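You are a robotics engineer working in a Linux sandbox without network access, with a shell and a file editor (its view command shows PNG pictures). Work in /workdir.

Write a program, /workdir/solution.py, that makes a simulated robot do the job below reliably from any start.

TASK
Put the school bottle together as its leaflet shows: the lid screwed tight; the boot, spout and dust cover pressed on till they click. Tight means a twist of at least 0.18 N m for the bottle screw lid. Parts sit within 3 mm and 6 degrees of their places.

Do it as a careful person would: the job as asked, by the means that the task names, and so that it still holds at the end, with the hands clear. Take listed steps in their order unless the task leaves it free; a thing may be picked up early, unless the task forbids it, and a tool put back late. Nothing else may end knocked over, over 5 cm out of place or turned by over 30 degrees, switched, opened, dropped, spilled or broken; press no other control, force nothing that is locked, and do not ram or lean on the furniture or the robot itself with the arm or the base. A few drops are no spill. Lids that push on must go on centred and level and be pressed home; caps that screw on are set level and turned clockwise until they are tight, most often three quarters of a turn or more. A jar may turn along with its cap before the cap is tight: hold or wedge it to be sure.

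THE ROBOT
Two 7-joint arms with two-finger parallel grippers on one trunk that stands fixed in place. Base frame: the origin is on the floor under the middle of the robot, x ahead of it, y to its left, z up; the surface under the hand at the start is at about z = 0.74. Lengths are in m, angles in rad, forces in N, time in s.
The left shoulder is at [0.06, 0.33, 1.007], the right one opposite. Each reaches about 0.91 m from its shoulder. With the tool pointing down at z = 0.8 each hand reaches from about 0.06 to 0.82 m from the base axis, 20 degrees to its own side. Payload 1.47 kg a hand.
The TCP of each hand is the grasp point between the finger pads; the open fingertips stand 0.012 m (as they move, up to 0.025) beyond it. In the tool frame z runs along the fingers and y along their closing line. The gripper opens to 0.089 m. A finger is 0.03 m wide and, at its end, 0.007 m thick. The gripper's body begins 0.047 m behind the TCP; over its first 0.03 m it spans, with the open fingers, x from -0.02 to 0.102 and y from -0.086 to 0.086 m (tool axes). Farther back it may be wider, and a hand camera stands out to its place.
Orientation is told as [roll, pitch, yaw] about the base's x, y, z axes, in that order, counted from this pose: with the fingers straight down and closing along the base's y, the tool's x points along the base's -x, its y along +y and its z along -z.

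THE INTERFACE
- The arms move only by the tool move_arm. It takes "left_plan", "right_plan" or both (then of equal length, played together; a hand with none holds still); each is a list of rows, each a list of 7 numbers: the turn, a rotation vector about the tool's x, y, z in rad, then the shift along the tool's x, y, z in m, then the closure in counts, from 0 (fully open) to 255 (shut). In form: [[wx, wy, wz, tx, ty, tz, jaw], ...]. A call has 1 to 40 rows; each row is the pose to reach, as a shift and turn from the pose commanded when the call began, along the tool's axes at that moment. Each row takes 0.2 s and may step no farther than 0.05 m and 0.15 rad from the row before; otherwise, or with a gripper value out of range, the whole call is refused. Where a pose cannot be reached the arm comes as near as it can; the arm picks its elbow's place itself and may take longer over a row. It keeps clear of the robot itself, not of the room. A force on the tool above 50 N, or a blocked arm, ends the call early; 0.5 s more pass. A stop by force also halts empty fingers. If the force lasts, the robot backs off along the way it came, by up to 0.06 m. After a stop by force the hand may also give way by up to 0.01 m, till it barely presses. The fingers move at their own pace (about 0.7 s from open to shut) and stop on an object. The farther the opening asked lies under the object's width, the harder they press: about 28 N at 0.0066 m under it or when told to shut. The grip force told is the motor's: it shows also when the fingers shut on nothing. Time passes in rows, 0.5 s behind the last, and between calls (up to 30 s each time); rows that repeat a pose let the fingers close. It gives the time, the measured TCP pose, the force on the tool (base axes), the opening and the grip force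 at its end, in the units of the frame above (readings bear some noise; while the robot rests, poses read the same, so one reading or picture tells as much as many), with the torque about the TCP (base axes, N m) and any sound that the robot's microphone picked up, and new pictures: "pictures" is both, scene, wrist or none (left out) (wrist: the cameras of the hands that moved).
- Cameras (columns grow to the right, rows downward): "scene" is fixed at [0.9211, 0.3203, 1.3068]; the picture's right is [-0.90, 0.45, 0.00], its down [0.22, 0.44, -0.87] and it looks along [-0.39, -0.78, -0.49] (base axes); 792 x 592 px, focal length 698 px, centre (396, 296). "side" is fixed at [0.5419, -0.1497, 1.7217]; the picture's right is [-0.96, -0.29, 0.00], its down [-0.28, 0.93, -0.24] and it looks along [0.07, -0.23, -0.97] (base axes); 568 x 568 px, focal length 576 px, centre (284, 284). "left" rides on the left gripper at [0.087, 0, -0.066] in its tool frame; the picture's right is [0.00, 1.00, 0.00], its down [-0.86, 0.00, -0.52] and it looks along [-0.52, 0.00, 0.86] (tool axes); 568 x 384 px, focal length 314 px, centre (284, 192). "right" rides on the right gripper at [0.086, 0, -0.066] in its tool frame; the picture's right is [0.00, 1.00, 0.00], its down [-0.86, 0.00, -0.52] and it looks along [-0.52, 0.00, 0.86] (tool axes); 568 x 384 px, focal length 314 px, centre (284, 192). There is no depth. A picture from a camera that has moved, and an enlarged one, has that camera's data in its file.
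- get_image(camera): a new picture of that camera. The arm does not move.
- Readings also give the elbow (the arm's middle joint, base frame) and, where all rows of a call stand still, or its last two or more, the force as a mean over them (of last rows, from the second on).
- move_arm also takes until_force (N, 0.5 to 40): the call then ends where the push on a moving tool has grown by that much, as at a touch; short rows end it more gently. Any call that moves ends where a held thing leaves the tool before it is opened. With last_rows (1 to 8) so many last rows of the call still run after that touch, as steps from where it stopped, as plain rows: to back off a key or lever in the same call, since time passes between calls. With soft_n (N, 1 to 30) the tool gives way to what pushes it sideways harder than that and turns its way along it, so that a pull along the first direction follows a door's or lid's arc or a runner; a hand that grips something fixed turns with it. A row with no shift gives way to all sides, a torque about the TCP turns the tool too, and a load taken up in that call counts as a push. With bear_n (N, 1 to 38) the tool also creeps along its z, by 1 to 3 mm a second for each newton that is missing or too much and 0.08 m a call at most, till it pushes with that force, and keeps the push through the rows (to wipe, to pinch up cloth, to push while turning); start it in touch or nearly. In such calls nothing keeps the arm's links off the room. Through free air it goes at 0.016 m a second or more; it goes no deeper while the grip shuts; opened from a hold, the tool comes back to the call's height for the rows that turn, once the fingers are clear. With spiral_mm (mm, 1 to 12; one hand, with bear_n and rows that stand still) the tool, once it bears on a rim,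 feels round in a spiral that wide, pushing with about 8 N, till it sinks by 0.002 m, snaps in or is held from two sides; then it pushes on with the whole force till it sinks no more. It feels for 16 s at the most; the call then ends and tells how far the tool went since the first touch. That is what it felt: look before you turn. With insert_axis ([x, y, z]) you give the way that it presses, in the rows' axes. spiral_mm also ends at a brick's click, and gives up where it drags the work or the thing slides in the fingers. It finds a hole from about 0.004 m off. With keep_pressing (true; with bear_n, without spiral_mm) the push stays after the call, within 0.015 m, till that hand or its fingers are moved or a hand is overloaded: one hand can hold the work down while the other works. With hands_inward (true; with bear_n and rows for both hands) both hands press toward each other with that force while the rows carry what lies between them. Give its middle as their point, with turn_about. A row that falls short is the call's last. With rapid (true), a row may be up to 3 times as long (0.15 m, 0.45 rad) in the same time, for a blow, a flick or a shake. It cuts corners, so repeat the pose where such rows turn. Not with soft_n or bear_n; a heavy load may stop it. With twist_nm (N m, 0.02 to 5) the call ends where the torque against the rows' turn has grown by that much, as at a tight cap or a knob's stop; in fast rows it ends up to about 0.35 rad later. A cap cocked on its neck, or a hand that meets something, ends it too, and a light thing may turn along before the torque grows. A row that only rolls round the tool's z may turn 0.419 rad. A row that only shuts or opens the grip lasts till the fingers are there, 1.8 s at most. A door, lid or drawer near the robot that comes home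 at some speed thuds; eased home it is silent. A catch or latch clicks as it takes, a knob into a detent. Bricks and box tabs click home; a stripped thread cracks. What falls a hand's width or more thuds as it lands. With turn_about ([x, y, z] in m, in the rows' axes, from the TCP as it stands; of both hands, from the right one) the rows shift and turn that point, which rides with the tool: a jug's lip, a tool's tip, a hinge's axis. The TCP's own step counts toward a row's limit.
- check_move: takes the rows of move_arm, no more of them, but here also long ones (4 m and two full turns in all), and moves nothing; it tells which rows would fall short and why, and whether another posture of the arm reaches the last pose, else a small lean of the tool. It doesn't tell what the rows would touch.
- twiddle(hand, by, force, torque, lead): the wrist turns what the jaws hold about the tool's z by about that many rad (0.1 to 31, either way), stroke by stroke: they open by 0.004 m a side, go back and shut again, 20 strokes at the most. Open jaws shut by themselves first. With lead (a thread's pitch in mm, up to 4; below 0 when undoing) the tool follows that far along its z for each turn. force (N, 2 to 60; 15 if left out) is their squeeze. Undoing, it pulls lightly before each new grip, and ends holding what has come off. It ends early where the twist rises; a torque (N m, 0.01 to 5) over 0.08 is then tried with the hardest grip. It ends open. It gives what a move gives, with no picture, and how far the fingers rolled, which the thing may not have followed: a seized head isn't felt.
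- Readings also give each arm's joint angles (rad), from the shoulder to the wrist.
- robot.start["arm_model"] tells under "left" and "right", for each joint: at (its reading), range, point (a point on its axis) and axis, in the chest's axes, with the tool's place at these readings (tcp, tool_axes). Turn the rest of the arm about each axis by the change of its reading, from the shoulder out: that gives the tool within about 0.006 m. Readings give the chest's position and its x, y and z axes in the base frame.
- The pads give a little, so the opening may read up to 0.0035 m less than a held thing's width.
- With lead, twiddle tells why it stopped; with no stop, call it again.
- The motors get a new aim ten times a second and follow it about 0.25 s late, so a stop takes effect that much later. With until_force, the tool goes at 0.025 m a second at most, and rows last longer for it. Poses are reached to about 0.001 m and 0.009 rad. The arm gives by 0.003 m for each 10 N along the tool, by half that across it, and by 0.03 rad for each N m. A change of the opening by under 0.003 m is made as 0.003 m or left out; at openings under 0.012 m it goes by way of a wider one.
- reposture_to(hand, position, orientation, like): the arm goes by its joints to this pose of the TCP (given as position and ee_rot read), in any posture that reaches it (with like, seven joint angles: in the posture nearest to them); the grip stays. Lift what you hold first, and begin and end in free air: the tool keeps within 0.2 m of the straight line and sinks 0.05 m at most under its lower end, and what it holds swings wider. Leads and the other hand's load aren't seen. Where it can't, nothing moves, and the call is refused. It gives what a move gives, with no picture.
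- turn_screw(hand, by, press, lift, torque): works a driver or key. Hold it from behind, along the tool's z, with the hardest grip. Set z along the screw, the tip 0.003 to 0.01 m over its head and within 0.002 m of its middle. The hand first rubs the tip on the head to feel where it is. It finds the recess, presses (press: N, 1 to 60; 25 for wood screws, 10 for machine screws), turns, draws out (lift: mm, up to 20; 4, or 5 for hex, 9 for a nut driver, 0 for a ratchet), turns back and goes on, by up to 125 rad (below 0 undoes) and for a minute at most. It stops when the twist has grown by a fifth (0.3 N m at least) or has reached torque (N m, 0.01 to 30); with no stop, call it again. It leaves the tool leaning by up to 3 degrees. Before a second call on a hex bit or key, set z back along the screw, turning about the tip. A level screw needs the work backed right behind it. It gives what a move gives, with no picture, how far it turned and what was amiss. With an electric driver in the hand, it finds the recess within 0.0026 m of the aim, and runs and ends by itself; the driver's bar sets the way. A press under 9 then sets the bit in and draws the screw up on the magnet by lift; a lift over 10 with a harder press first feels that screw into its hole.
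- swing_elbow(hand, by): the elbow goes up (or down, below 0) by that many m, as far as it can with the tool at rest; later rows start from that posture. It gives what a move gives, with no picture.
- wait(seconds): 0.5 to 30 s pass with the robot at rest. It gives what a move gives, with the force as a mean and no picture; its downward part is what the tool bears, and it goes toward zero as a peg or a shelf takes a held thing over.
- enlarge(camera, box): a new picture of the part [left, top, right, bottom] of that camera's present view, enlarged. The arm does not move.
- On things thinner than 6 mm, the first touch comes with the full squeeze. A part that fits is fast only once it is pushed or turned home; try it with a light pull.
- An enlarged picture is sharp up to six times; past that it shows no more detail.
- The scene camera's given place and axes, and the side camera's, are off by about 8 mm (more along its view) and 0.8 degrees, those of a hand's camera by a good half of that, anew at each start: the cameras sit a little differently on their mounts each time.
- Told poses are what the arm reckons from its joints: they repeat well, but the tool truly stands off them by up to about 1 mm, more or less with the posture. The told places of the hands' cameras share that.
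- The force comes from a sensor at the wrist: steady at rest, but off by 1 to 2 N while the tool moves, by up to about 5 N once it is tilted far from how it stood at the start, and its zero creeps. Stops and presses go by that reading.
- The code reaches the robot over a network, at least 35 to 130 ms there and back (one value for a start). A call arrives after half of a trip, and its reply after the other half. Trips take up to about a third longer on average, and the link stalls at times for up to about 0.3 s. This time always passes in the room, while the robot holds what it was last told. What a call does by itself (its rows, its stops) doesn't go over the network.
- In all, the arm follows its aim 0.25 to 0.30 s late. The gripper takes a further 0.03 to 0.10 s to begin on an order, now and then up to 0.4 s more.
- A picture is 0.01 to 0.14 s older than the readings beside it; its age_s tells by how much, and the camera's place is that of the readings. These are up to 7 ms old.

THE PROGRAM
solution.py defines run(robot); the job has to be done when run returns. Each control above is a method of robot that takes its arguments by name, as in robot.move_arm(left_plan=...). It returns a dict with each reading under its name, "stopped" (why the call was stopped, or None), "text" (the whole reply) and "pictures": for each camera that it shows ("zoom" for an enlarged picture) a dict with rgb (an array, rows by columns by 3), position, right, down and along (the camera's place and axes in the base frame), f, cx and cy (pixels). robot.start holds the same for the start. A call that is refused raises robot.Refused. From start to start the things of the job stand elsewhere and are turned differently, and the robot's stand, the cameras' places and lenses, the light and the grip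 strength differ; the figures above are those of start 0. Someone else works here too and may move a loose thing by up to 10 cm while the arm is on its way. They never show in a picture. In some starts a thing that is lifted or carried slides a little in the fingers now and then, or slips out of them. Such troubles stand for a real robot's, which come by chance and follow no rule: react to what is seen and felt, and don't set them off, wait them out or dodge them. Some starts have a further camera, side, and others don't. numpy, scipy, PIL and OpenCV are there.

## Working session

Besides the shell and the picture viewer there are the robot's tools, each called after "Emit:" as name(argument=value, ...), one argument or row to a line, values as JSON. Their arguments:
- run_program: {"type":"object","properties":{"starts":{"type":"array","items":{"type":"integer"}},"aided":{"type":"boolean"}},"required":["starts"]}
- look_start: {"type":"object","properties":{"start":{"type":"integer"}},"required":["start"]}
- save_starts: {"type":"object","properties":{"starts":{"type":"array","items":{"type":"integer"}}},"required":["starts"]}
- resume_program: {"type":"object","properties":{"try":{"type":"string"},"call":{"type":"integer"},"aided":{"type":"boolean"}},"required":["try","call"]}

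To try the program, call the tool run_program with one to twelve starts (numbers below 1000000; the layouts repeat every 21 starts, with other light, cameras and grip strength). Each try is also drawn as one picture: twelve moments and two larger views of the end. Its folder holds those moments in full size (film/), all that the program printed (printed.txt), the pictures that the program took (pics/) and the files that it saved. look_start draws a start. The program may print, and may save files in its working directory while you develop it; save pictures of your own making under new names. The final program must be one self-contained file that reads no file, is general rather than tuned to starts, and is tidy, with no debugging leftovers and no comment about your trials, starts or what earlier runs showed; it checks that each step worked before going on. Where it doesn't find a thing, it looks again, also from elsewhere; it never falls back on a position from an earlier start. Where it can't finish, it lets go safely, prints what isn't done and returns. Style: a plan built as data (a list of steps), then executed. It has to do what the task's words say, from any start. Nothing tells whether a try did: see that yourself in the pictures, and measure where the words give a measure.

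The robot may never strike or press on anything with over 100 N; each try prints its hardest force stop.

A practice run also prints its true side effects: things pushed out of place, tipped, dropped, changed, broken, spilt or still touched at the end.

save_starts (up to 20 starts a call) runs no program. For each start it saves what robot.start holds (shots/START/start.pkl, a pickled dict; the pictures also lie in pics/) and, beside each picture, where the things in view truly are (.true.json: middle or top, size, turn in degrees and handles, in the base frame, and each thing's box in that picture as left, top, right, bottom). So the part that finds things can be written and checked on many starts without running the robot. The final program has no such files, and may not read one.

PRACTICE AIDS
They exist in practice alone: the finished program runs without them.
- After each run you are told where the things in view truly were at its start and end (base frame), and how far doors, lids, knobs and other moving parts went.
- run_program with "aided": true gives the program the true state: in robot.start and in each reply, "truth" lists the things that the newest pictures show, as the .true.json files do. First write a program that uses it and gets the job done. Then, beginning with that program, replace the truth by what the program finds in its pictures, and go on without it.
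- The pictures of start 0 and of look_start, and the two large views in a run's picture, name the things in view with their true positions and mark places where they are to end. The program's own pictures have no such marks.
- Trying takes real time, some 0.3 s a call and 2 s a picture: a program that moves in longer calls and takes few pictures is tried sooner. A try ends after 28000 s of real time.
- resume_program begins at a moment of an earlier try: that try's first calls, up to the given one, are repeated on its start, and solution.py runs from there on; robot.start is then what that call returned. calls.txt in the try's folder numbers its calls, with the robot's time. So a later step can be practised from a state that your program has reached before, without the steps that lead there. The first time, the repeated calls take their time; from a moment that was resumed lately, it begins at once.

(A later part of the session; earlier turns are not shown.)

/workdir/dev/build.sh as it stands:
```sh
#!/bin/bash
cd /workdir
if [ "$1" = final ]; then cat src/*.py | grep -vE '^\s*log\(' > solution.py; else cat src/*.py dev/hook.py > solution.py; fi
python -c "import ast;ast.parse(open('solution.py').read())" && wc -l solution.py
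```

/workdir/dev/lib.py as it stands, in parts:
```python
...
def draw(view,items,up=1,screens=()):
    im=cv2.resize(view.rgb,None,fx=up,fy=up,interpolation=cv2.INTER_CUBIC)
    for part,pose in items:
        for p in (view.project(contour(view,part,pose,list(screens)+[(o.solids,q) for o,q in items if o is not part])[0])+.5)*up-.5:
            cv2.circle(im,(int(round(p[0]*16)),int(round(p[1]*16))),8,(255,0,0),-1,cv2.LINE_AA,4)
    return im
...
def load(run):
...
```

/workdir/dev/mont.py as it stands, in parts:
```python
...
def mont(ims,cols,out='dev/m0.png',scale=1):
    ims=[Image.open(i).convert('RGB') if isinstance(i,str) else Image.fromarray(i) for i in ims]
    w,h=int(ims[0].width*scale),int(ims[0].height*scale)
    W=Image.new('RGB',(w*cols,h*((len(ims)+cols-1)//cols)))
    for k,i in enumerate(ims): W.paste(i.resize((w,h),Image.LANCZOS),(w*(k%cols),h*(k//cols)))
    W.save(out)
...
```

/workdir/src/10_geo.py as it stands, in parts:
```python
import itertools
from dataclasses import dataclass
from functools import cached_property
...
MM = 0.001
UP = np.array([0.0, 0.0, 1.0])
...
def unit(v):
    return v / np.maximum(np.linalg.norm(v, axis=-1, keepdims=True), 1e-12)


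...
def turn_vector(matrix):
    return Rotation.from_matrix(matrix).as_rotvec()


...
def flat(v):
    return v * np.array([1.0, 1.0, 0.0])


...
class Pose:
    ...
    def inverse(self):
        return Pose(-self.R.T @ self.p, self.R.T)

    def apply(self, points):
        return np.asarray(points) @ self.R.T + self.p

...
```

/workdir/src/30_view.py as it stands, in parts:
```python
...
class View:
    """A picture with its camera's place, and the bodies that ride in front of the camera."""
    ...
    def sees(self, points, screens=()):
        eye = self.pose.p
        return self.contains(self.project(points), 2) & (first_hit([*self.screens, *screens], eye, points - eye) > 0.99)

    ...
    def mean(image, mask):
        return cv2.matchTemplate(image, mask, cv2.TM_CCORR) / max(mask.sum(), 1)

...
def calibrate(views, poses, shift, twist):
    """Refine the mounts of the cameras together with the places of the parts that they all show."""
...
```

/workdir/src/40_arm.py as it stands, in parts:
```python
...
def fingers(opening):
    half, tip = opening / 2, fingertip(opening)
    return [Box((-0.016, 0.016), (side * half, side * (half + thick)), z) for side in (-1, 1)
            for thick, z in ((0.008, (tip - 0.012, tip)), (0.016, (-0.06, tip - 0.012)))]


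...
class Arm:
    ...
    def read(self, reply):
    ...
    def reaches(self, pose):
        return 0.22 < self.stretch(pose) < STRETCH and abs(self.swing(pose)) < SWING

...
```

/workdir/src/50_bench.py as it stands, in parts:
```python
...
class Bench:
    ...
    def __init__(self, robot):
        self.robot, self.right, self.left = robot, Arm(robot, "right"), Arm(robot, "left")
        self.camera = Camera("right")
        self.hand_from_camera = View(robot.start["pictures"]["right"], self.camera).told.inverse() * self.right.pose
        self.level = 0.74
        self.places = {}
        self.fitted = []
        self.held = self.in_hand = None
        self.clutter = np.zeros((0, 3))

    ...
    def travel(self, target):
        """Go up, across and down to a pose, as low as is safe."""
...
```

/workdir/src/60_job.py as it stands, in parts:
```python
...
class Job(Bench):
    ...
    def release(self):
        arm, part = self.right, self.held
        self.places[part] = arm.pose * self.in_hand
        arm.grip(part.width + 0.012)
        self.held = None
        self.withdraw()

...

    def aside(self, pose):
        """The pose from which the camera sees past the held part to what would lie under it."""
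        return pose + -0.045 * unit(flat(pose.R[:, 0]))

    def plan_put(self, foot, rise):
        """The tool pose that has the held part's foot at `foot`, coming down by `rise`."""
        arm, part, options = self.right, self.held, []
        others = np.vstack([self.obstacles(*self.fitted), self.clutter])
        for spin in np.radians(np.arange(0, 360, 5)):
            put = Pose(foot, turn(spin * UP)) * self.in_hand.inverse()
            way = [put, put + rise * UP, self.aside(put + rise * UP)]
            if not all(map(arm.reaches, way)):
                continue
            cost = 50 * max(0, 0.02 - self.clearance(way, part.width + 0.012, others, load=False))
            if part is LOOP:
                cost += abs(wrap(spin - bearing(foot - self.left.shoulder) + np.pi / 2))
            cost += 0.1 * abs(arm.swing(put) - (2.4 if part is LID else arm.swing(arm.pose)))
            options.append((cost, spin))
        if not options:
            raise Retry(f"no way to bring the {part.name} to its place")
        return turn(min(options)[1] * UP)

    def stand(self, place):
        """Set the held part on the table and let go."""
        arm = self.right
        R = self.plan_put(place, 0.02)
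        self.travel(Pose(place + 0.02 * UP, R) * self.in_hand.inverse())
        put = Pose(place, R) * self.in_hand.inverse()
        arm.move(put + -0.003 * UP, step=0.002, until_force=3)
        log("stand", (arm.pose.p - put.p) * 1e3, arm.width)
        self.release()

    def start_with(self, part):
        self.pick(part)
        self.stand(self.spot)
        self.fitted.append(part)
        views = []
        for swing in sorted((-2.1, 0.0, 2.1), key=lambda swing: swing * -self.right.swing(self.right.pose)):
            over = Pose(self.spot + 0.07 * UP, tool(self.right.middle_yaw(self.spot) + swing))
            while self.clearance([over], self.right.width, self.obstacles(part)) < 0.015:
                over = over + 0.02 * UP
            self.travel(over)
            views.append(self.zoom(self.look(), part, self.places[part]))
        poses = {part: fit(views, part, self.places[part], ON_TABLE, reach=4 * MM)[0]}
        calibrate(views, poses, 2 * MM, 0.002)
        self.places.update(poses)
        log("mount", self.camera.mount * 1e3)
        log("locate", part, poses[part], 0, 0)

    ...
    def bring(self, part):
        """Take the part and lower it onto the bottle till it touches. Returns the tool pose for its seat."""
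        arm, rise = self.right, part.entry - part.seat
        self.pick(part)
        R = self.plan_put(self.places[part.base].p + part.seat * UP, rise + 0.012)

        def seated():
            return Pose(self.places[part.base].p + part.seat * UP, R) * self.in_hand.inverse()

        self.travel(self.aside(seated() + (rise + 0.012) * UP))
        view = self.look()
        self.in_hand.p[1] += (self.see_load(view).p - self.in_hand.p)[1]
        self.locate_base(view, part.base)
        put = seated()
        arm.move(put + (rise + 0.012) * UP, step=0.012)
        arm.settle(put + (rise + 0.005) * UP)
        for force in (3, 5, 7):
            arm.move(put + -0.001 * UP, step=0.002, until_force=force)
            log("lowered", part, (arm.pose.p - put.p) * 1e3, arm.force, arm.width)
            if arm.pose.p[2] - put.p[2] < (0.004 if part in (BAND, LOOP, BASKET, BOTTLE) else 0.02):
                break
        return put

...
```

```bash
cd /workdir; ls runs; cat runs/015*/log.txt; echo; cat runs/018*/log.txt; ls runs/018*; cat dev/mont.py
```

```text
002_start4
003_start4
004_start4
007_start4
008_start4
009_start4
010_start4
011_start4
012_start0
012_start1
012_start2
012_start3
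012_start5
012_start6
013_start0
014_start4
015_start4
016_start4
017_start4
018_start4
  0/0   == find the parts and a clear spot
 14/4   mount [2.8 0.0 -6.1 -5.4 1.2 -5.9] 7
 14/4   search boot [637.7 -385.9 740.0] 0.76 T[638 -386 740] tilt 0
 14/4   search bottle [747.1 -150.8 740.0] 0.84 T[747 -152 740] tilt 0
 14/4   search grip band [557.3 -552.6 740.0] 0.80 T[558 -552 740] tilt 0
 14/4   search carry loop [461.2 -464.6 740.0] 0.51 T[462 -464 740] tilt 0
 14/4   search fruit basket [697.7 -270.4 740.0] 0.82 T[698 -271 740] tilt 0
 14/4   search lid [552.1 -433.6 740.0] 0.82 T[552 -434 740] tilt 0
 14/4   search dust cover [582.8 -269.5 740.0] 0.80 T[583 -270 740] tilt 0
 14/4   search spout [513.8 -257.1 740.0] 0.77 T[514 -258 740] tilt 0
 14/4   spot [0.64 -0.18 0.74] 0.0787
 14/4   == feel the height of the table
 18/4   table 0.0000
 19/4   == stand the boot on the clear spot
 19/4   grasp boot 0.60 [0.00 0.00 0.00] 0.0181
 26/6   locate boot [638.0 -386.4 740.0] 0.92 0.97 T[638 -386 740] tilt 0
 31/8   locate boot [637.9 -386.7 740.0] 0.92 0.72 T[638 -386 740] tilt 0
 32/8   closed boot 0.0559 2.70 [-0.60 0.10 2.00]
 35/10  load boot [-3.8 -1.2 2.6] [-1.07 -2.68 0.00] 0.59
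 40/10  stand [-0.14 -0.28 -0.09] 0.0559
 62/16  mount [2.8 0.8 -5.2 -2.7 -0.0 -6.6]
 62/16  locate boot [639.9 -180.3 739.9] 0 0 T[640 -180 740] tilt 0
 62/16  == press the bottle into the boot
 62/16  grasp bottle -2.40 [0.00 -0.15 0.00] 0.17
 67/18  locate bottle [746.8 -151.0 740.0] 0.93 0.88 T[747 -152 740] tilt 0
 72/20  locate bottle [746.5 -151.0 740.0] 0.85 0.86 T[747 -152 740] tilt 0
 74/20  closed bottle 0.0373 27.90 [-0.70 -0.30 0.10]
 77/22  load bottle [0.08 -0.79 -0.35] [0.21 0.09 -0.03] 0.94
 84/24  load bottle [0.18 -0.80 -0.40] [0.22 0.12 -0.03] 0.93
 85/25  locate boot [640.2 -180.6 739.9] 0.90 0.88 T[640 -180 740] tilt 0
 90/25  lowered bottle [0.19 0.59 1.20] [-0.70 -0.20 0.30] 0.0373
 91/25  press 6 [0.39 0.89 1.10] [0.7 3.0 2.0] [-1.3 0.2 4.8] False False None
 92/25  press 10 [0.39 0.29 1.00] [4.7 -1.9 -2.3] [-2.2 0.9 8.7] False False None
 93/25  press 14 [1.09 0.79 0.60] [0.56 -2.75 -0.77] [-3.0 0.3 13.0] False False None
 94/25  press 18 [0.99 0.59 0.50] [0.1 -7.2 1.6] [-2.2 0.7 17.2] False False None
 95/25  press 22 [0.99 0.09 0.70] [-1.6 -6.1 -5.4] [-1.9 0.2 21.7] False False None
 96/25  press 26 [0.69 0.09 -1.60] [-2.6 -7.7 5.3] [-2.2 0.2 25.6] False False None
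 97/25     ! heard: snap
 97/25  press 30 [0.39 0.39 -2.70] [1.10 -1.92 -0.62] [-4.8 0.1 30.0] True False None
 99/25  ll last): |   File "solution.py", line 1188, in run |     try: _run(_Proxy(robot)) |          ~~~~^^^^^^^^^^^^^^^ |   File "solution.py", line 1145, in run |   
cpu 24

  0/0   == find the parts and a clear spot
 14/4   mount [1.9 0.1 -5.8 -5.4 3.7 -9.7] 7
 14/4   search boot [637.9 -385.8 740.0] 0.76 T[638 -386 740] tilt 0
 14/4   search bottle [746.3 -150.3 740.0] 0.84 T[747 -152 740] tilt 0
 14/4   search grip band [558.5 -552.9 740.0] 0.80 T[558 -552 740] tilt 0
 14/4   search carry loop [461.9 -465.3 740.0] 0.51 T[462 -464 740] tilt 0
 14/4   search fruit basket [697.4 -270.2 740.0] 0.82 T[698 -271 740] tilt 0
 14/4   search lid [552.6 -433.9 740.0] 0.80 T[552 -434 740] tilt 0
 14/4   search dust cover [582.7 -269.8 740.0] 0.81 T[583 -270 740] tilt 0
 14/4   search spout [513.6 -257.9 740.0] 0.78 T[514 -258 740] tilt 0
 14/4   spot [0.64 -0.18 0.74] 0.0792
 14/4   == feel the height of the table
 18/4   table -0.0001
 19/4   == stand the boot on the clear spot
 19/4   grasp boot 0.60 [0.00 0.00 0.00] 0.0180
 26/6   locate boot [637.8 -386.0 739.9] 0.94 0.97 T[638 -386 740] tilt 0
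 31/8   locate boot [637.8 -386.2 739.9] 0.94 0.94 T[638 -386 740] tilt 0
 35/8   closed boot 0.0559 2.80 [-0.20 -0.20 2.10]
 38/10  load boot [-3.7 -1.6 2.4] [-1.18 -2.57 -0.01] 0.58
 43/10  stand [0.53 -0.22 -0.29] 0.0559
 65/16  mount [1.7 -0.6 -4.9 -10.0 6.9 -7.6]
 65/16  locate boot [640.6 -180.2 739.6] lean 0.3 0 0 T[641 -180 740] tilt 0
 65/16  == press the bottle into the boot
 65/16  grasp bottle -2.40 [-0.00 -0.15 0.00] 0.17
 71/18  locate bottle [746.5 -151.1 739.9] 0.91 0.73 T[747 -152 740] tilt 0
 76/20  locate bottle [746.6 -151.1 739.9] 0.86 0.75 T[747 -152 740] tilt 0
 79/20  closed bottle 0.0373 27.40 [-0.50 -0.20 0.20]
 82/22  load bottle [-0.46 -0.31 0.16] [-0.07 -0.33 0.01] 0.93
 89/24  load bottle [-0.35 -0.33 0.05] [-0.07 -0.35 0.01] 0.97
 90/25  locate boot [638.9 -180.9 739.6] lean 0.3 0.90 0.27 T[641 -180 740] tilt 0
 90/25  Traceback (most recent call last): |   File "solution.py", line 1208, in run |     try: _run(_Proxy(robot)) |          ~~~~^^^^^^^^^^^^^^^ |   File "solution.py
cpu 26
calls.txt
film
film.png
log.txt
pics
pics.pkl
printed.txt
solution.py
import sys,glob
from PIL import Image
def mont(ims,cols,out='dev/m0.png',scale=1):
    ims=[Image.open(i).convert('RGB') if isinstance(i,str) else Image.fromarray(i) for i in ims]
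    w,h=int(ims[0].width*scale),int(ims[0].height*scale)
    W=Image.new('RGB',(w*cols,h*((len(ims)+cols-1)//cols)))
    for k,i in enumerate(ims): W.paste(i.resize((w,h),Image.LANCZOS),(w*(k%cols),h*(k//cols)))
    W.save(out)
if __name__=='__main__': mont(sys.argv[3:],int(sys.argv[1]),scale=float(sys.argv[2]))
```

View /workdir/start0/pics/000_scene.png

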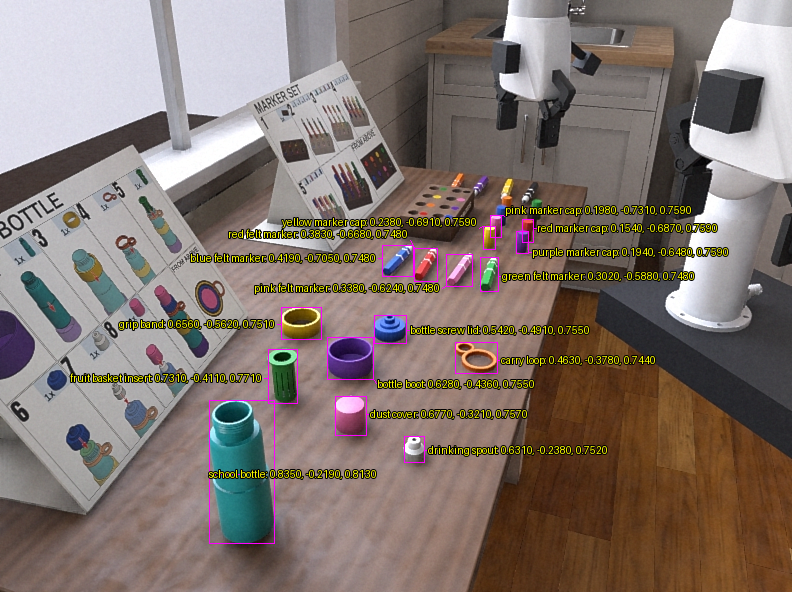

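```bash
cd /workdir; python - <<'E'
import re
def sub(f,a,b):
    s=open(f).read(); assert s.count(a)==1,(f,a,s.count(a)); open(f,'w').write(s.replace(a,b))
J='src/60_job.py'; B='src/50_bench.py'; V='src/30_view.py'
sub(J,'''        self.release()

    def start_with''','''        part = self.held
        self.release()
        self.places[part] = Pose(place, R)

    def start_with''')
sub(J,'calibrate(views, poses, 2 * MM, 0.002)','calibrate(views, poses, 2 * MM, 1e-5)')
sub(J,'''    def aside(self, pose):
        """The pose from which the camera sees past the held part to what would lie under it."""
        return pose + -0.045 * unit(flat(pose.R[:, 0]))
''','''    def aside(self, pose, distance):
        """The pose, moved so that the camera sees past the held part to what would lie under it."""
        return pose + -distance * unit(flat(pose.R[:, 0]))

    def peek(self, over, base):
        """The pose beside `over` that shows the camera most of the base."""
        points = self.places[base].apply(base.cloud[base.cloud[:, 2] > base.height - 0.03])

        def worth(distance):
            pose = self.aside(over, distance)
            view = copy.copy(self.first_view)
            view.told = pose * self.hand_from_camera.inverse()
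            seen = view.sees(points, [(fingers(self.right.width), pose), (self.held.solids, pose * self.in_hand)])
            return seen.mean() - 3 * abs(distance) - (not self.right.reaches(pose))

        return self.aside(over, max(np.arange(-0.06, 0.061, 0.005), key=worth))
''')
sub(J,'self.aside(put + rise * UP)]','self.aside(put + rise * UP, 0.04)]')
sub(J,'self.travel(self.aside(seated() + (rise + 0.012) * UP))','self.travel(self.peek(seated() + (rise + 0.012) * UP, part.base))')
sub(B,'''        self.hand_from_camera = View(robot.start["pictures"]["right"], self.camera).told.inverse() * self.right.pose
''','''        self.first_view = View(robot.start["pictures"]["right"], self.camera)
        self.hand_from_camera = self.first_view.told.inverse() * self.right.pose
''')
sub('src/10_geo.py','import itertools\n','import copy\nimport itertools\n')
E
dev/build.sh; cat > dev/t5.py <<'E'
from lib import *
a=[cv2.imread(glob.glob('/workdir/runs/%s*/pics/*'%r)[0]) for r in('015','018')]
print([sorted(glob.glob('/workdir/runs/%s*/pics/*'%r))[:6] for r in('015','018')])
A,B=load('015'),load('018')
for k in range(1,5):
    print(A[k].told.p*1e3,B[k].told.p*1e3,turn_vector(A[k].told.R.T@B[k].told.R)*1e3,cv2.phaseCorrelate(A[k].smooth[...,1],B[k].smooth[...,1]))
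E
python dev/t5.py
```

```text
1228 solution.py
[['/workdir/runs/015_start4/pics/000_left.json', '/workdir/runs/015_start4/pics/000_left.png', '/workdir/runs/015_start4/pics/000_right.json', '/workdir/runs/015_start4/pics/000_right.png', '/workdir/runs/015_start4/pics/000_scene.json', '/workdir/runs/015_start4/pics/000_scene.png'], ['/workdir/runs/018_start4/pics/000_left.json', '/workdir/runs/018_start4/pics/000_left.png', '/workdir/runs/018_start4/pics/000_right.json', '/workdir/runs/018_start4/pics/000_right.png', '/workdir/runs/018_start4/pics/000_scene.json', '/workdir/runs/018_start4/pics/000_scene.png']]
[ 442.8 -436.6 1126.2] [ 442.8 -436.9 1126. ] [-2.82 -3.5   2.09] ((1.0382330645724096, -0.560157321342615), 0.9227871309138007)
[ 674.6 -529.6 1126.4] [ 674.3 -529.6 1125.1] [-5.06 -1.55  1.8 ] ((0.39477717779908517, -1.2217404717100067), 0.8910907258590063)
[ 771.2 -331.2 1126.6] [ 771.1 -329.4 1125.7] [-3.58 11.53 -5.39] ((-1.13835132983138, -0.43111419553167707), 0.369439211708528)
[ 654.3 -127.5 1126.1] [ 654.5 -127.3 1125.4] [1.27 1.29 5.92] ((-0.04278777248231336, 0.42880103529196845), 0.928741605469474)
```

Emit:
run_program(
  starts=[4],
  aided=true,
)

```text
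start 4: the program ran to its end; ended at 315 s after 222 calls; force stops 0; side effects: none; picture: runs/019_start4/film.png
truly, at the start (base frame, m): bottle boot middle [0.638, -0.386, 0.755], turned -122.0 degrees; grip band middle [0.558, -0.552, 0.751], turned -66.0 degrees; carry loop middle [0.452, -0.471, 0.744], turned -145.0 degrees; fruit basket insert middle [0.698, -0.271, 0.771], turned -61.0 degrees; school bottle middle [0.747, -0.152, 0.813], turned -116.0 degrees; bottle screw lid middle [0.552, -0.434, 0.755], turned -120.0 degrees; drinking spout middle [0.514, -0.258, 0.752], turned -111.0 degrees; dust cover middle [0.583, -0.27, 0.757], turned -129.0 degrees; green felt marker middle [0.302, -0.588, 0.748], turned -41.0 degrees; pink felt marker middle [0.338, -0.624, 0.748], turned -48.0 degrees; red felt marker middle [0.382, -0.669, 0.748], turned -43.0 degrees; blue felt marker middle [0.419, -0.705, 0.748], turned -49.0 degrees; yellow marker cap middle [0.238, -0.692, 0.759], turned -45.0 degrees; purple marker cap middle [0.194, -0.648, 0.759], turned -45.0 degrees; pink marker cap middle [0.198, -0.731, 0.759], turned -45.0 degrees; red marker cap middle [0.154, -0.687, 0.759], turned -45.0 degrees
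truly, at the end (base frame, m): bottle boot middle [0.64, -0.18, 0.755], turned -172.0 degrees; grip band middle [0.64, -0.18, 0.825], turned -26.0 degrees; carry loop middle [0.633, -0.189, 0.873], turned -130.0 degrees; fruit basket insert middle [0.641, -0.18, 0.862], turned -51.0 degrees; school bottle middle [0.64, -0.18, 0.818], turned -116.0 degrees; bottle screw lid middle [0.552, -0.434, 0.755], turned -120.0 degrees; drinking spout middle [0.514, -0.258, 0.752], turned -111.0 degrees; dust cover middle [0.583, -0.27, 0.757], turned -129.0 degrees; school bottle leaflet middle [0.777, -0.676, 0.873], turned -131.0 degrees
ine 1182, in run
    action(job, *arguments)
    ~~~~~~^^^^^^^^^^^^^^^^^
  File "solution.py", line 1113, in hold_bottle
    arm.move(before, step=0.02)
    ~~~~~~~~^^^^^^^^^^^^^^^^^^^
  File "solution.py", line 657, in move
    return self.follow(self.line(self.pose, target, step), **options)
           ~~~~~~~~~~~^^^^^^^^^^^^^^^^^^^^^^^^^^^^^^^^^^^^^^^^^^^^^^^
  File "solution.py", line 653, in follow
    raise Retry(f"the {self.side} arm fell short")
<run_path>.Retry: the left arm fell short
```

```bash
cd /workdir; tail -n +20 runs/019*/log.txt | cut -c1-420
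```

```text
 43/10  stand [0.50 0.08 -0.39] 0.0559
 65/16  mount [2.8 0.3 -5.5 -5.3 -0.6 -2.0]
 65/16  locate boot [639.9 -180.2 740.1] 0 0 T[640 -180 740] tilt 0
 65/16  == press the bottle into the boot
 65/16  grasp bottle 2.40 [0.00 -0.15 0.00] 0.17
 70/18  locate bottle [746.3 -151.5 740.1] 0.90 0.91 T[747 -152 740] tilt 0
 75/20  locate bottle [746.6 -151.5 740.1] 0.97 0.78 T[747 -152 740] tilt 0
 79/20  closed bottle 0.0375 28.40 [-0.20 0.10 0.60]
 82/22  load bottle [0.64 0.38 -2.11] [-0.19 -1.14 0.03] 0.63
 89/24  load bottle [0.73 0.34 -2.20] [-0.29 -1.16 0.05] 0.73
 90/25  locate boot [640.1 -180.1 740.1] 0.89 0.99 T[640 -180 740] tilt 0
 95/25  lowered bottle [0.64 0.04 0.90] [-0.50 -0.10 0.80] 0.0375
 96/25  press [0.14 -0.16 0.80] [-0.04 -2.23 0.74] [-0.8 -0.7 4.2]
 97/25  press [0.24 -0.06 0.70] [-0.04 -2.23 0.74] [-1.2 -0.9 8.4]
 98/25  press [0.14 0.44 0.60] [0.3 -5.8 1.0] [-0.8 -1.4 11.1]
 99/25  press [0.64 0.94 0.80] [-2.7 -3.1 0.4] [-1.3 -1.3 13.9]
100/25  press [0.24 0.94 0.70] [2.0 -6.7 1.4] [-0.9 -0.9 17.8]
101/25  press [0.94 0.64 0.60] [5.2 -5.0 1.6] [-1.0 -0.5 20.3]
102/25  press [0.64 0.44 -0.80] [5.3 -0.6 -5.7] [-0.1 0.1 22.2]
103/25     ! heard: snap
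103/25  press [-0.16 0.44 -2.70] [3.6 0.4 3.0] [0.7 0.5 23.0]
111/27  locate bottle [639.8 -180.4 744.0] 0.89 0.86 T[640 -180 744] tilt 0
111/27  inspect bottle [-0.35 -0.32 -0.10] 0.0827 T[640 -180 744] tilt 0
111/27  == slide the grip band down the bottle
111/27  grasp grip band 2.40 [0.00 0.00 0.00] 0.0000
117/29  locate grip band [557.5 -552.4 740.1] 0.84 0.91 T[558 -552 740] tilt 0
122/31  locate grip band [557.3 -552.3 740.1] 0.84 0.79 T[558 -552 740] tilt 0
126/31  closed grip band 0.0589 27.80 [-0.20 -0.30 0.80]
129/33  load grip band [0.66 -0.52 -0.82] [-0.02 0.61 -0.00] 0.87
136/35  load grip band [-5.3 -0.6 7.0] [0.2 -5.7 0.0] 0.52
137/36  locate bottle [639.5 -179.8 744.1] 0.76 0.82 T[640 -180 744] tilt 0
141/36  lowered grip band [-0.20 -0.05 -0.10] [0.00 -0.40 0.70] 0.0589
147/38  locate grip band [639.0 -179.7 814.2] lean 0.8 0.45 0.97 T[640 -180 814] tilt 0
147/38  inspect grip band [-0.53 0.12 -0.26] 0.75 T[640 -180 814] tilt 0
147/38  == lay the carry loop round the neck
147/38  grasp carry loop 1.22 [0.00 0.00 0.00] 0.0121
153/40  locate carry loop [461.6 -464.3 740.1] 0.81 0.81 T[462 -464 740] tilt 0
158/42  locate carry loop [461.6 -464.4 740.1] 0.88 0.84 T[462 -464 740] tilt 0
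162/42  closed carry loop 0.0475 27.10 [0.30 0.10 1.10]
165/44  load carry loop [-4.2 -0.7 2.1] [-0.4 5.0 0.0] 0.62
172/46  load carry loop [0.13 -0.52 0.02] [-0.08 -0.19 0.00] 0.78
173/47  locate bottle [640.0 -179.6 744.1] 0.71 0.69 T[640 -180 744] tilt 0
178/47  lowered carry loop [0.15 -0.06 -0.40] [0.20 -0.20 2.80] 0.0475
184/49  locate carry loop [639.7 -181.0 865.9] lean 2.9 0.43 0.71 T[641 -180 869] tilt 0
184/49  inspect carry loop [-0.3 -1.3 -4.2] 2.90 T[641 -180 869] tilt 0
184/49  == hang the fruit basket in the mouth
184/49  grasp fruit basket -0.60 [0.00 0.00 0.00] 0.0151
190/51  locate fruit basket [697.3 -270.8 740.1] 0.89 1.00 T[698 -271 740] tilt 0
195/53  locate fruit basket [697.2 -270.8 740.1] 0.93 1.00 T[698 -271 740] tilt 0
196/53  closed fruit basket 0.0367 27.60 [0.10 -0.30 0.70]
199/55  load fruit basket [0.78 -0.68 -0.36] [0.10 0.16 0.00] 0.97
206/57  load fruit basket [0.84 -0.63 -0.45] [0.06 0.14 0.00] 0.96
207/58  locate bottle [640.0 -180.0 744.1] 0.62 0.81 T[640 -180 744] tilt 0
212/58  lowered fruit basket [0.48 0.81 1.10] [0.40 -0.60 0.90] 0.0367
217/60  locate fruit basket [641.2 -180.0 831.6] lean 0.3 0.42 1.00 T[641 -180 831] tilt 0
217/60  inspect fruit basket [1.16 0.03 -0.12] 0.34 T[641 -180 831] tilt 0
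217/60  == hold the bottle
221/60  left [0.54 -0.10 0.99] left_joint angles: [1.943, 0.646, -1.29, 2.143, 3.005, 0.674, -2.426] | left_elbow: [0.039, 0.1359, 1.2319] | right_joint angles: [-0.361, 0.686, 0.735, 1.152, -0.447, 1.454, 0.642] | left joints allow a turn about the tool's z of: [1.396, -5.76]
222/60     ! left hand out of reach, approached as far as the arm can: row 3 (row 3: joint 5 at its end (1 is at the shoulder); short by 0.006 m and 0.0 rad)
222/60  Traceback (most recent call last): |   File "solution.py", line 1225, in run |     try: _run(_Proxy(robot)) |          ~~~~^^^^^^^^^^^^^^^ |   File "solution.py
cpu 46
```

View /workdir/runs/019_start4/film.png

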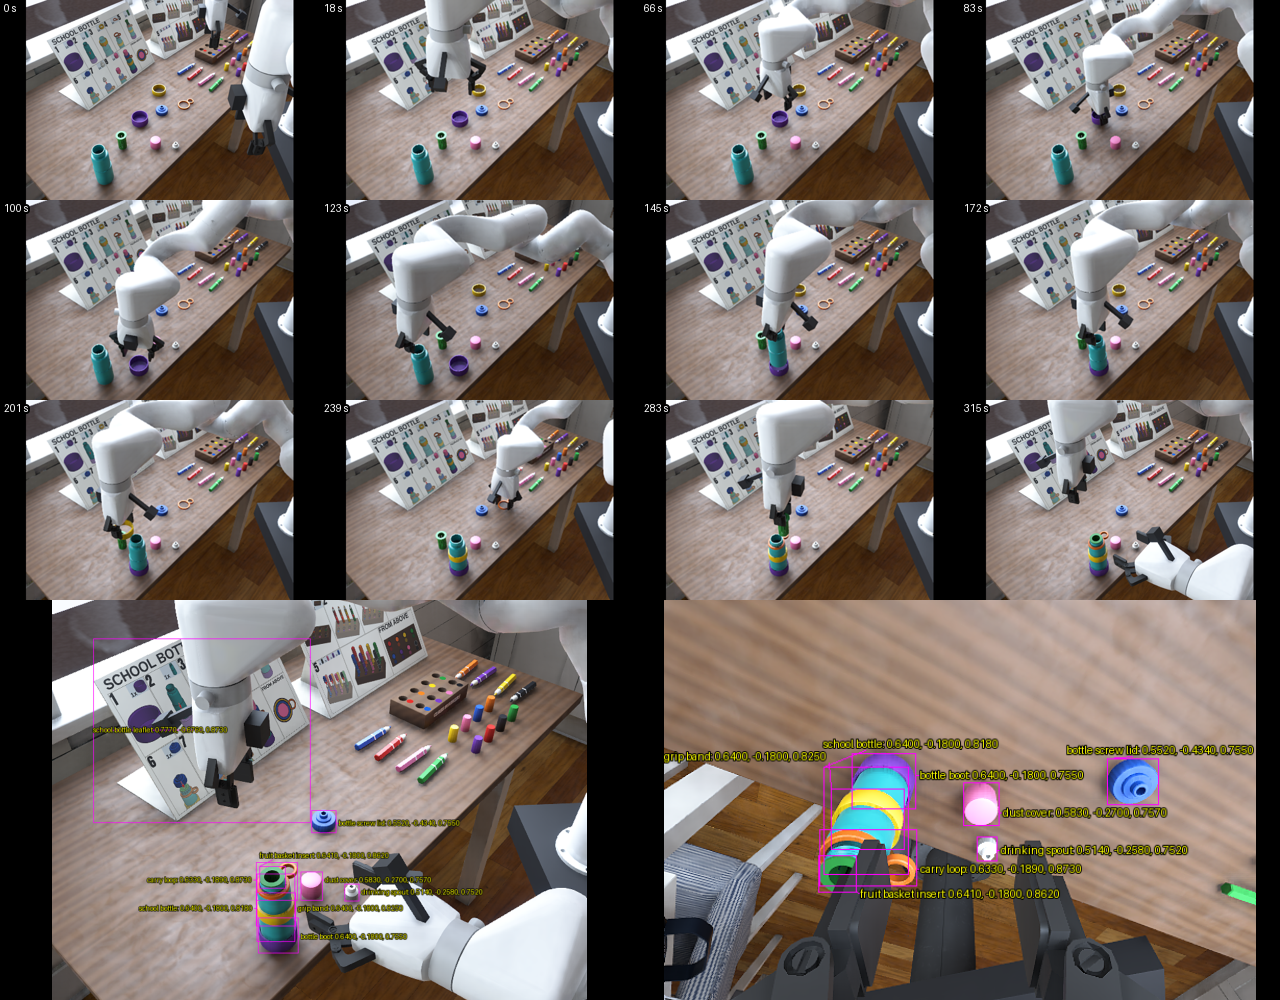

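```bash
cd /workdir; cat dev/kin.py; cat > dev/t5.py <<'E'
from lib import *
s=pickle.load(open('shots/4/start.pkl','rb'))
m=s['arm_model']
for side in('left','right'):
    print(side); 
    for k,v in m[side].items(): print(' ',k,np.array(v).round(3).tolist())
V=load('019')
ims=[]
for k in (33,35,44,46,22,49):
    v=V[k]; ims.append(draw(v,list(v.places.items())))
mont(ims,3)
E
python dev/t5.py
```

```text
import numpy as np, pickle
from scipy.spatial.transform import Rotation as Rot
from scipy.optimize import least_squares
st=pickle.load(open('shots/0/start.pkl','rb'))
def fk(side,q):
    m=st['arm_model'][side]
    R=np.eye(3);t=np.zeros(3);pts=[]
    for i in range(7):
        a=np.array(m['axis'][i]);p=np.array(m['point'][i])
        pts.append(R@p+t+[0,0,1.0068])
        r=Rot.from_rotvec(a*(q[i]-m['at'][i])).as_matrix()
        t=R@(p-r@p)+t;R=R@r
    return R@np.array(m['tcp'])+t+[0,0,1.0068],R@np.array(m['tool_axes']).T,pts
def tool(yaw,tilt):
    return Rot.from_euler('z',yaw).as_matrix()@Rot.from_euler('y',-tilt).as_matrix()@np.diag([-1,1,-1.])
def ik(side,p,R,q0=None):
    m=st['arm_model'][side];rg=np.array(m['range'])
    q0=np.array(m['at']) if q0 is None else q0
    def f(q):
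        a,b,_=fk(side,q)
        return np.r_[a-p,0.2*Rot.from_matrix(b@R.T).as_rotvec(),1e-4*(q-q0)]
    r=least_squares(f,q0,bounds=(rg[:,0],rg[:,1]))
    return r.x,np.linalg.norm(r.fun[:6])
if __name__=='__main__':
    np.set_printoptions(precision=2,suppress=True)
    for s in range(0,20,3):
        x=pickle.load(open(f'shots/{s}/start.pkl','rb'))
        print(s,x['right_joint angles'],x['left_joint angles'],x['chest position'],x['pictures']['right']['f'],x['pictures']['right']['position']-np.array(x['right_position']))
    for p in ([.45,-.4,.76],[.6,-.3,.76],[.6,-.3,1.0],[.65,-.55,.76],[.75,-.3,.76]):
        for yaw in (-1.57,0,1.57):
            q,e=ik('right',np.array(p),tool(yaw,0));print(p,yaw,q,round(e,4))
    for p in ([.6,-.25,.8],[.55,-.3,.8],[.62,-.33,.8]):
        for tl in (1.2,):
            q,e=ik('left',np.array(p),tool(-.82,tl));print('L',p,q,round(e,4))
            q,e=ik('left',np.array(p),tool(-.82,tl)@np.diag([-1,-1,1.]),np.array([.8,.5,0,1.5,0,0,0]));print('Lflip',p,q,round(e,4))
left
  at [0.784, 0.064, 0.067, 1.683, -0.004, 1.395, -2.29]
  range [[-3.054, 3.054], [-2.025, 2.059], [-3.054, 3.054], [-0.052, 3.159], [-3.054, 3.054], [-1.658, 3.107], [-3.054, 3.054]]
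  point [[0.06, 0.33, 0.0], [0.06, 0.33, 0.0], [0.073, 0.317, 0.292], [0.108, 0.277, 0.289], [0.339, 0.014, 0.305], [0.339, 0.014, 0.305], [0.389, -0.044, 0.208]]
  axis [[0.0, 0.0, -1.0], [0.706, 0.708, 0.0], [-0.045, 0.045, -0.998], [0.752, 0.659, -0.004], [-0.648, 0.741, 0.176], [0.752, 0.659, -0.0], [0.0, -0.0, 1.0]]Traceback (most recent call last):
  File "/workdir/dev/t5.py", line 6, in <module>
    for k,v in m[side].items(): print(' ',k,np.array(v).round(3).tolist())
                                            ~~~~~~~~~~~~~~~~~^^^
numpy._core._exceptions._UFuncOutputCastingError: Cannot cast ufunc 'multiply' output from dtype('float64') to dtype('bool') with casting rule 'same_kind'
```

View /workdir/dev/m0.png

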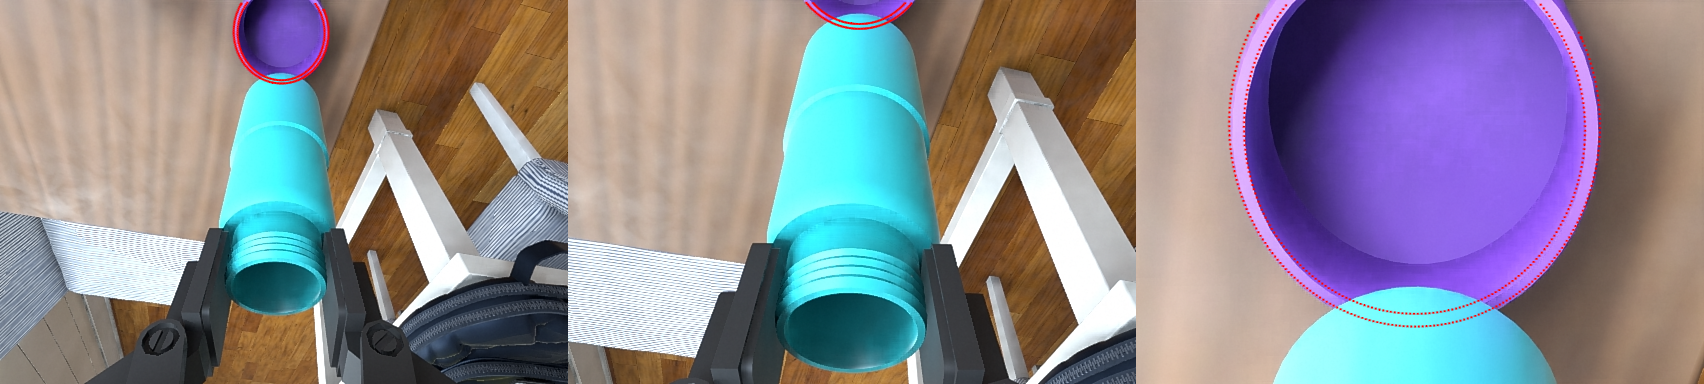

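```bash
cd /workdir; cat > dev/t5.py <<'E'
from lib import *
s=pickle.load(open('shots/4/start.pkl','rb'))
print({k:(v if k not in('at','range','point','axis') else '') for k,v in s['arm_model']['left'].items()})
V=load('019')
ims=[]
for k in (33,35,44,46,22,49):
    v=V[k]; ims.append(draw(v,list(v.places.items())))
mont(ims,3)
E
python dev/t5.py
```

```text
{'at': '', 'range': '', 'point': '', 'axis': '', 'slides': [False, False, False, False, False, False, False], 'tcp': [0.3892, -0.0435, 0.0583], 'tool_axes': [[-1.0, -0.0004, 0.0004], [-0.0004, 1.0, 0.0002], [-0.0004, 0.0002, -1.0]]}
```

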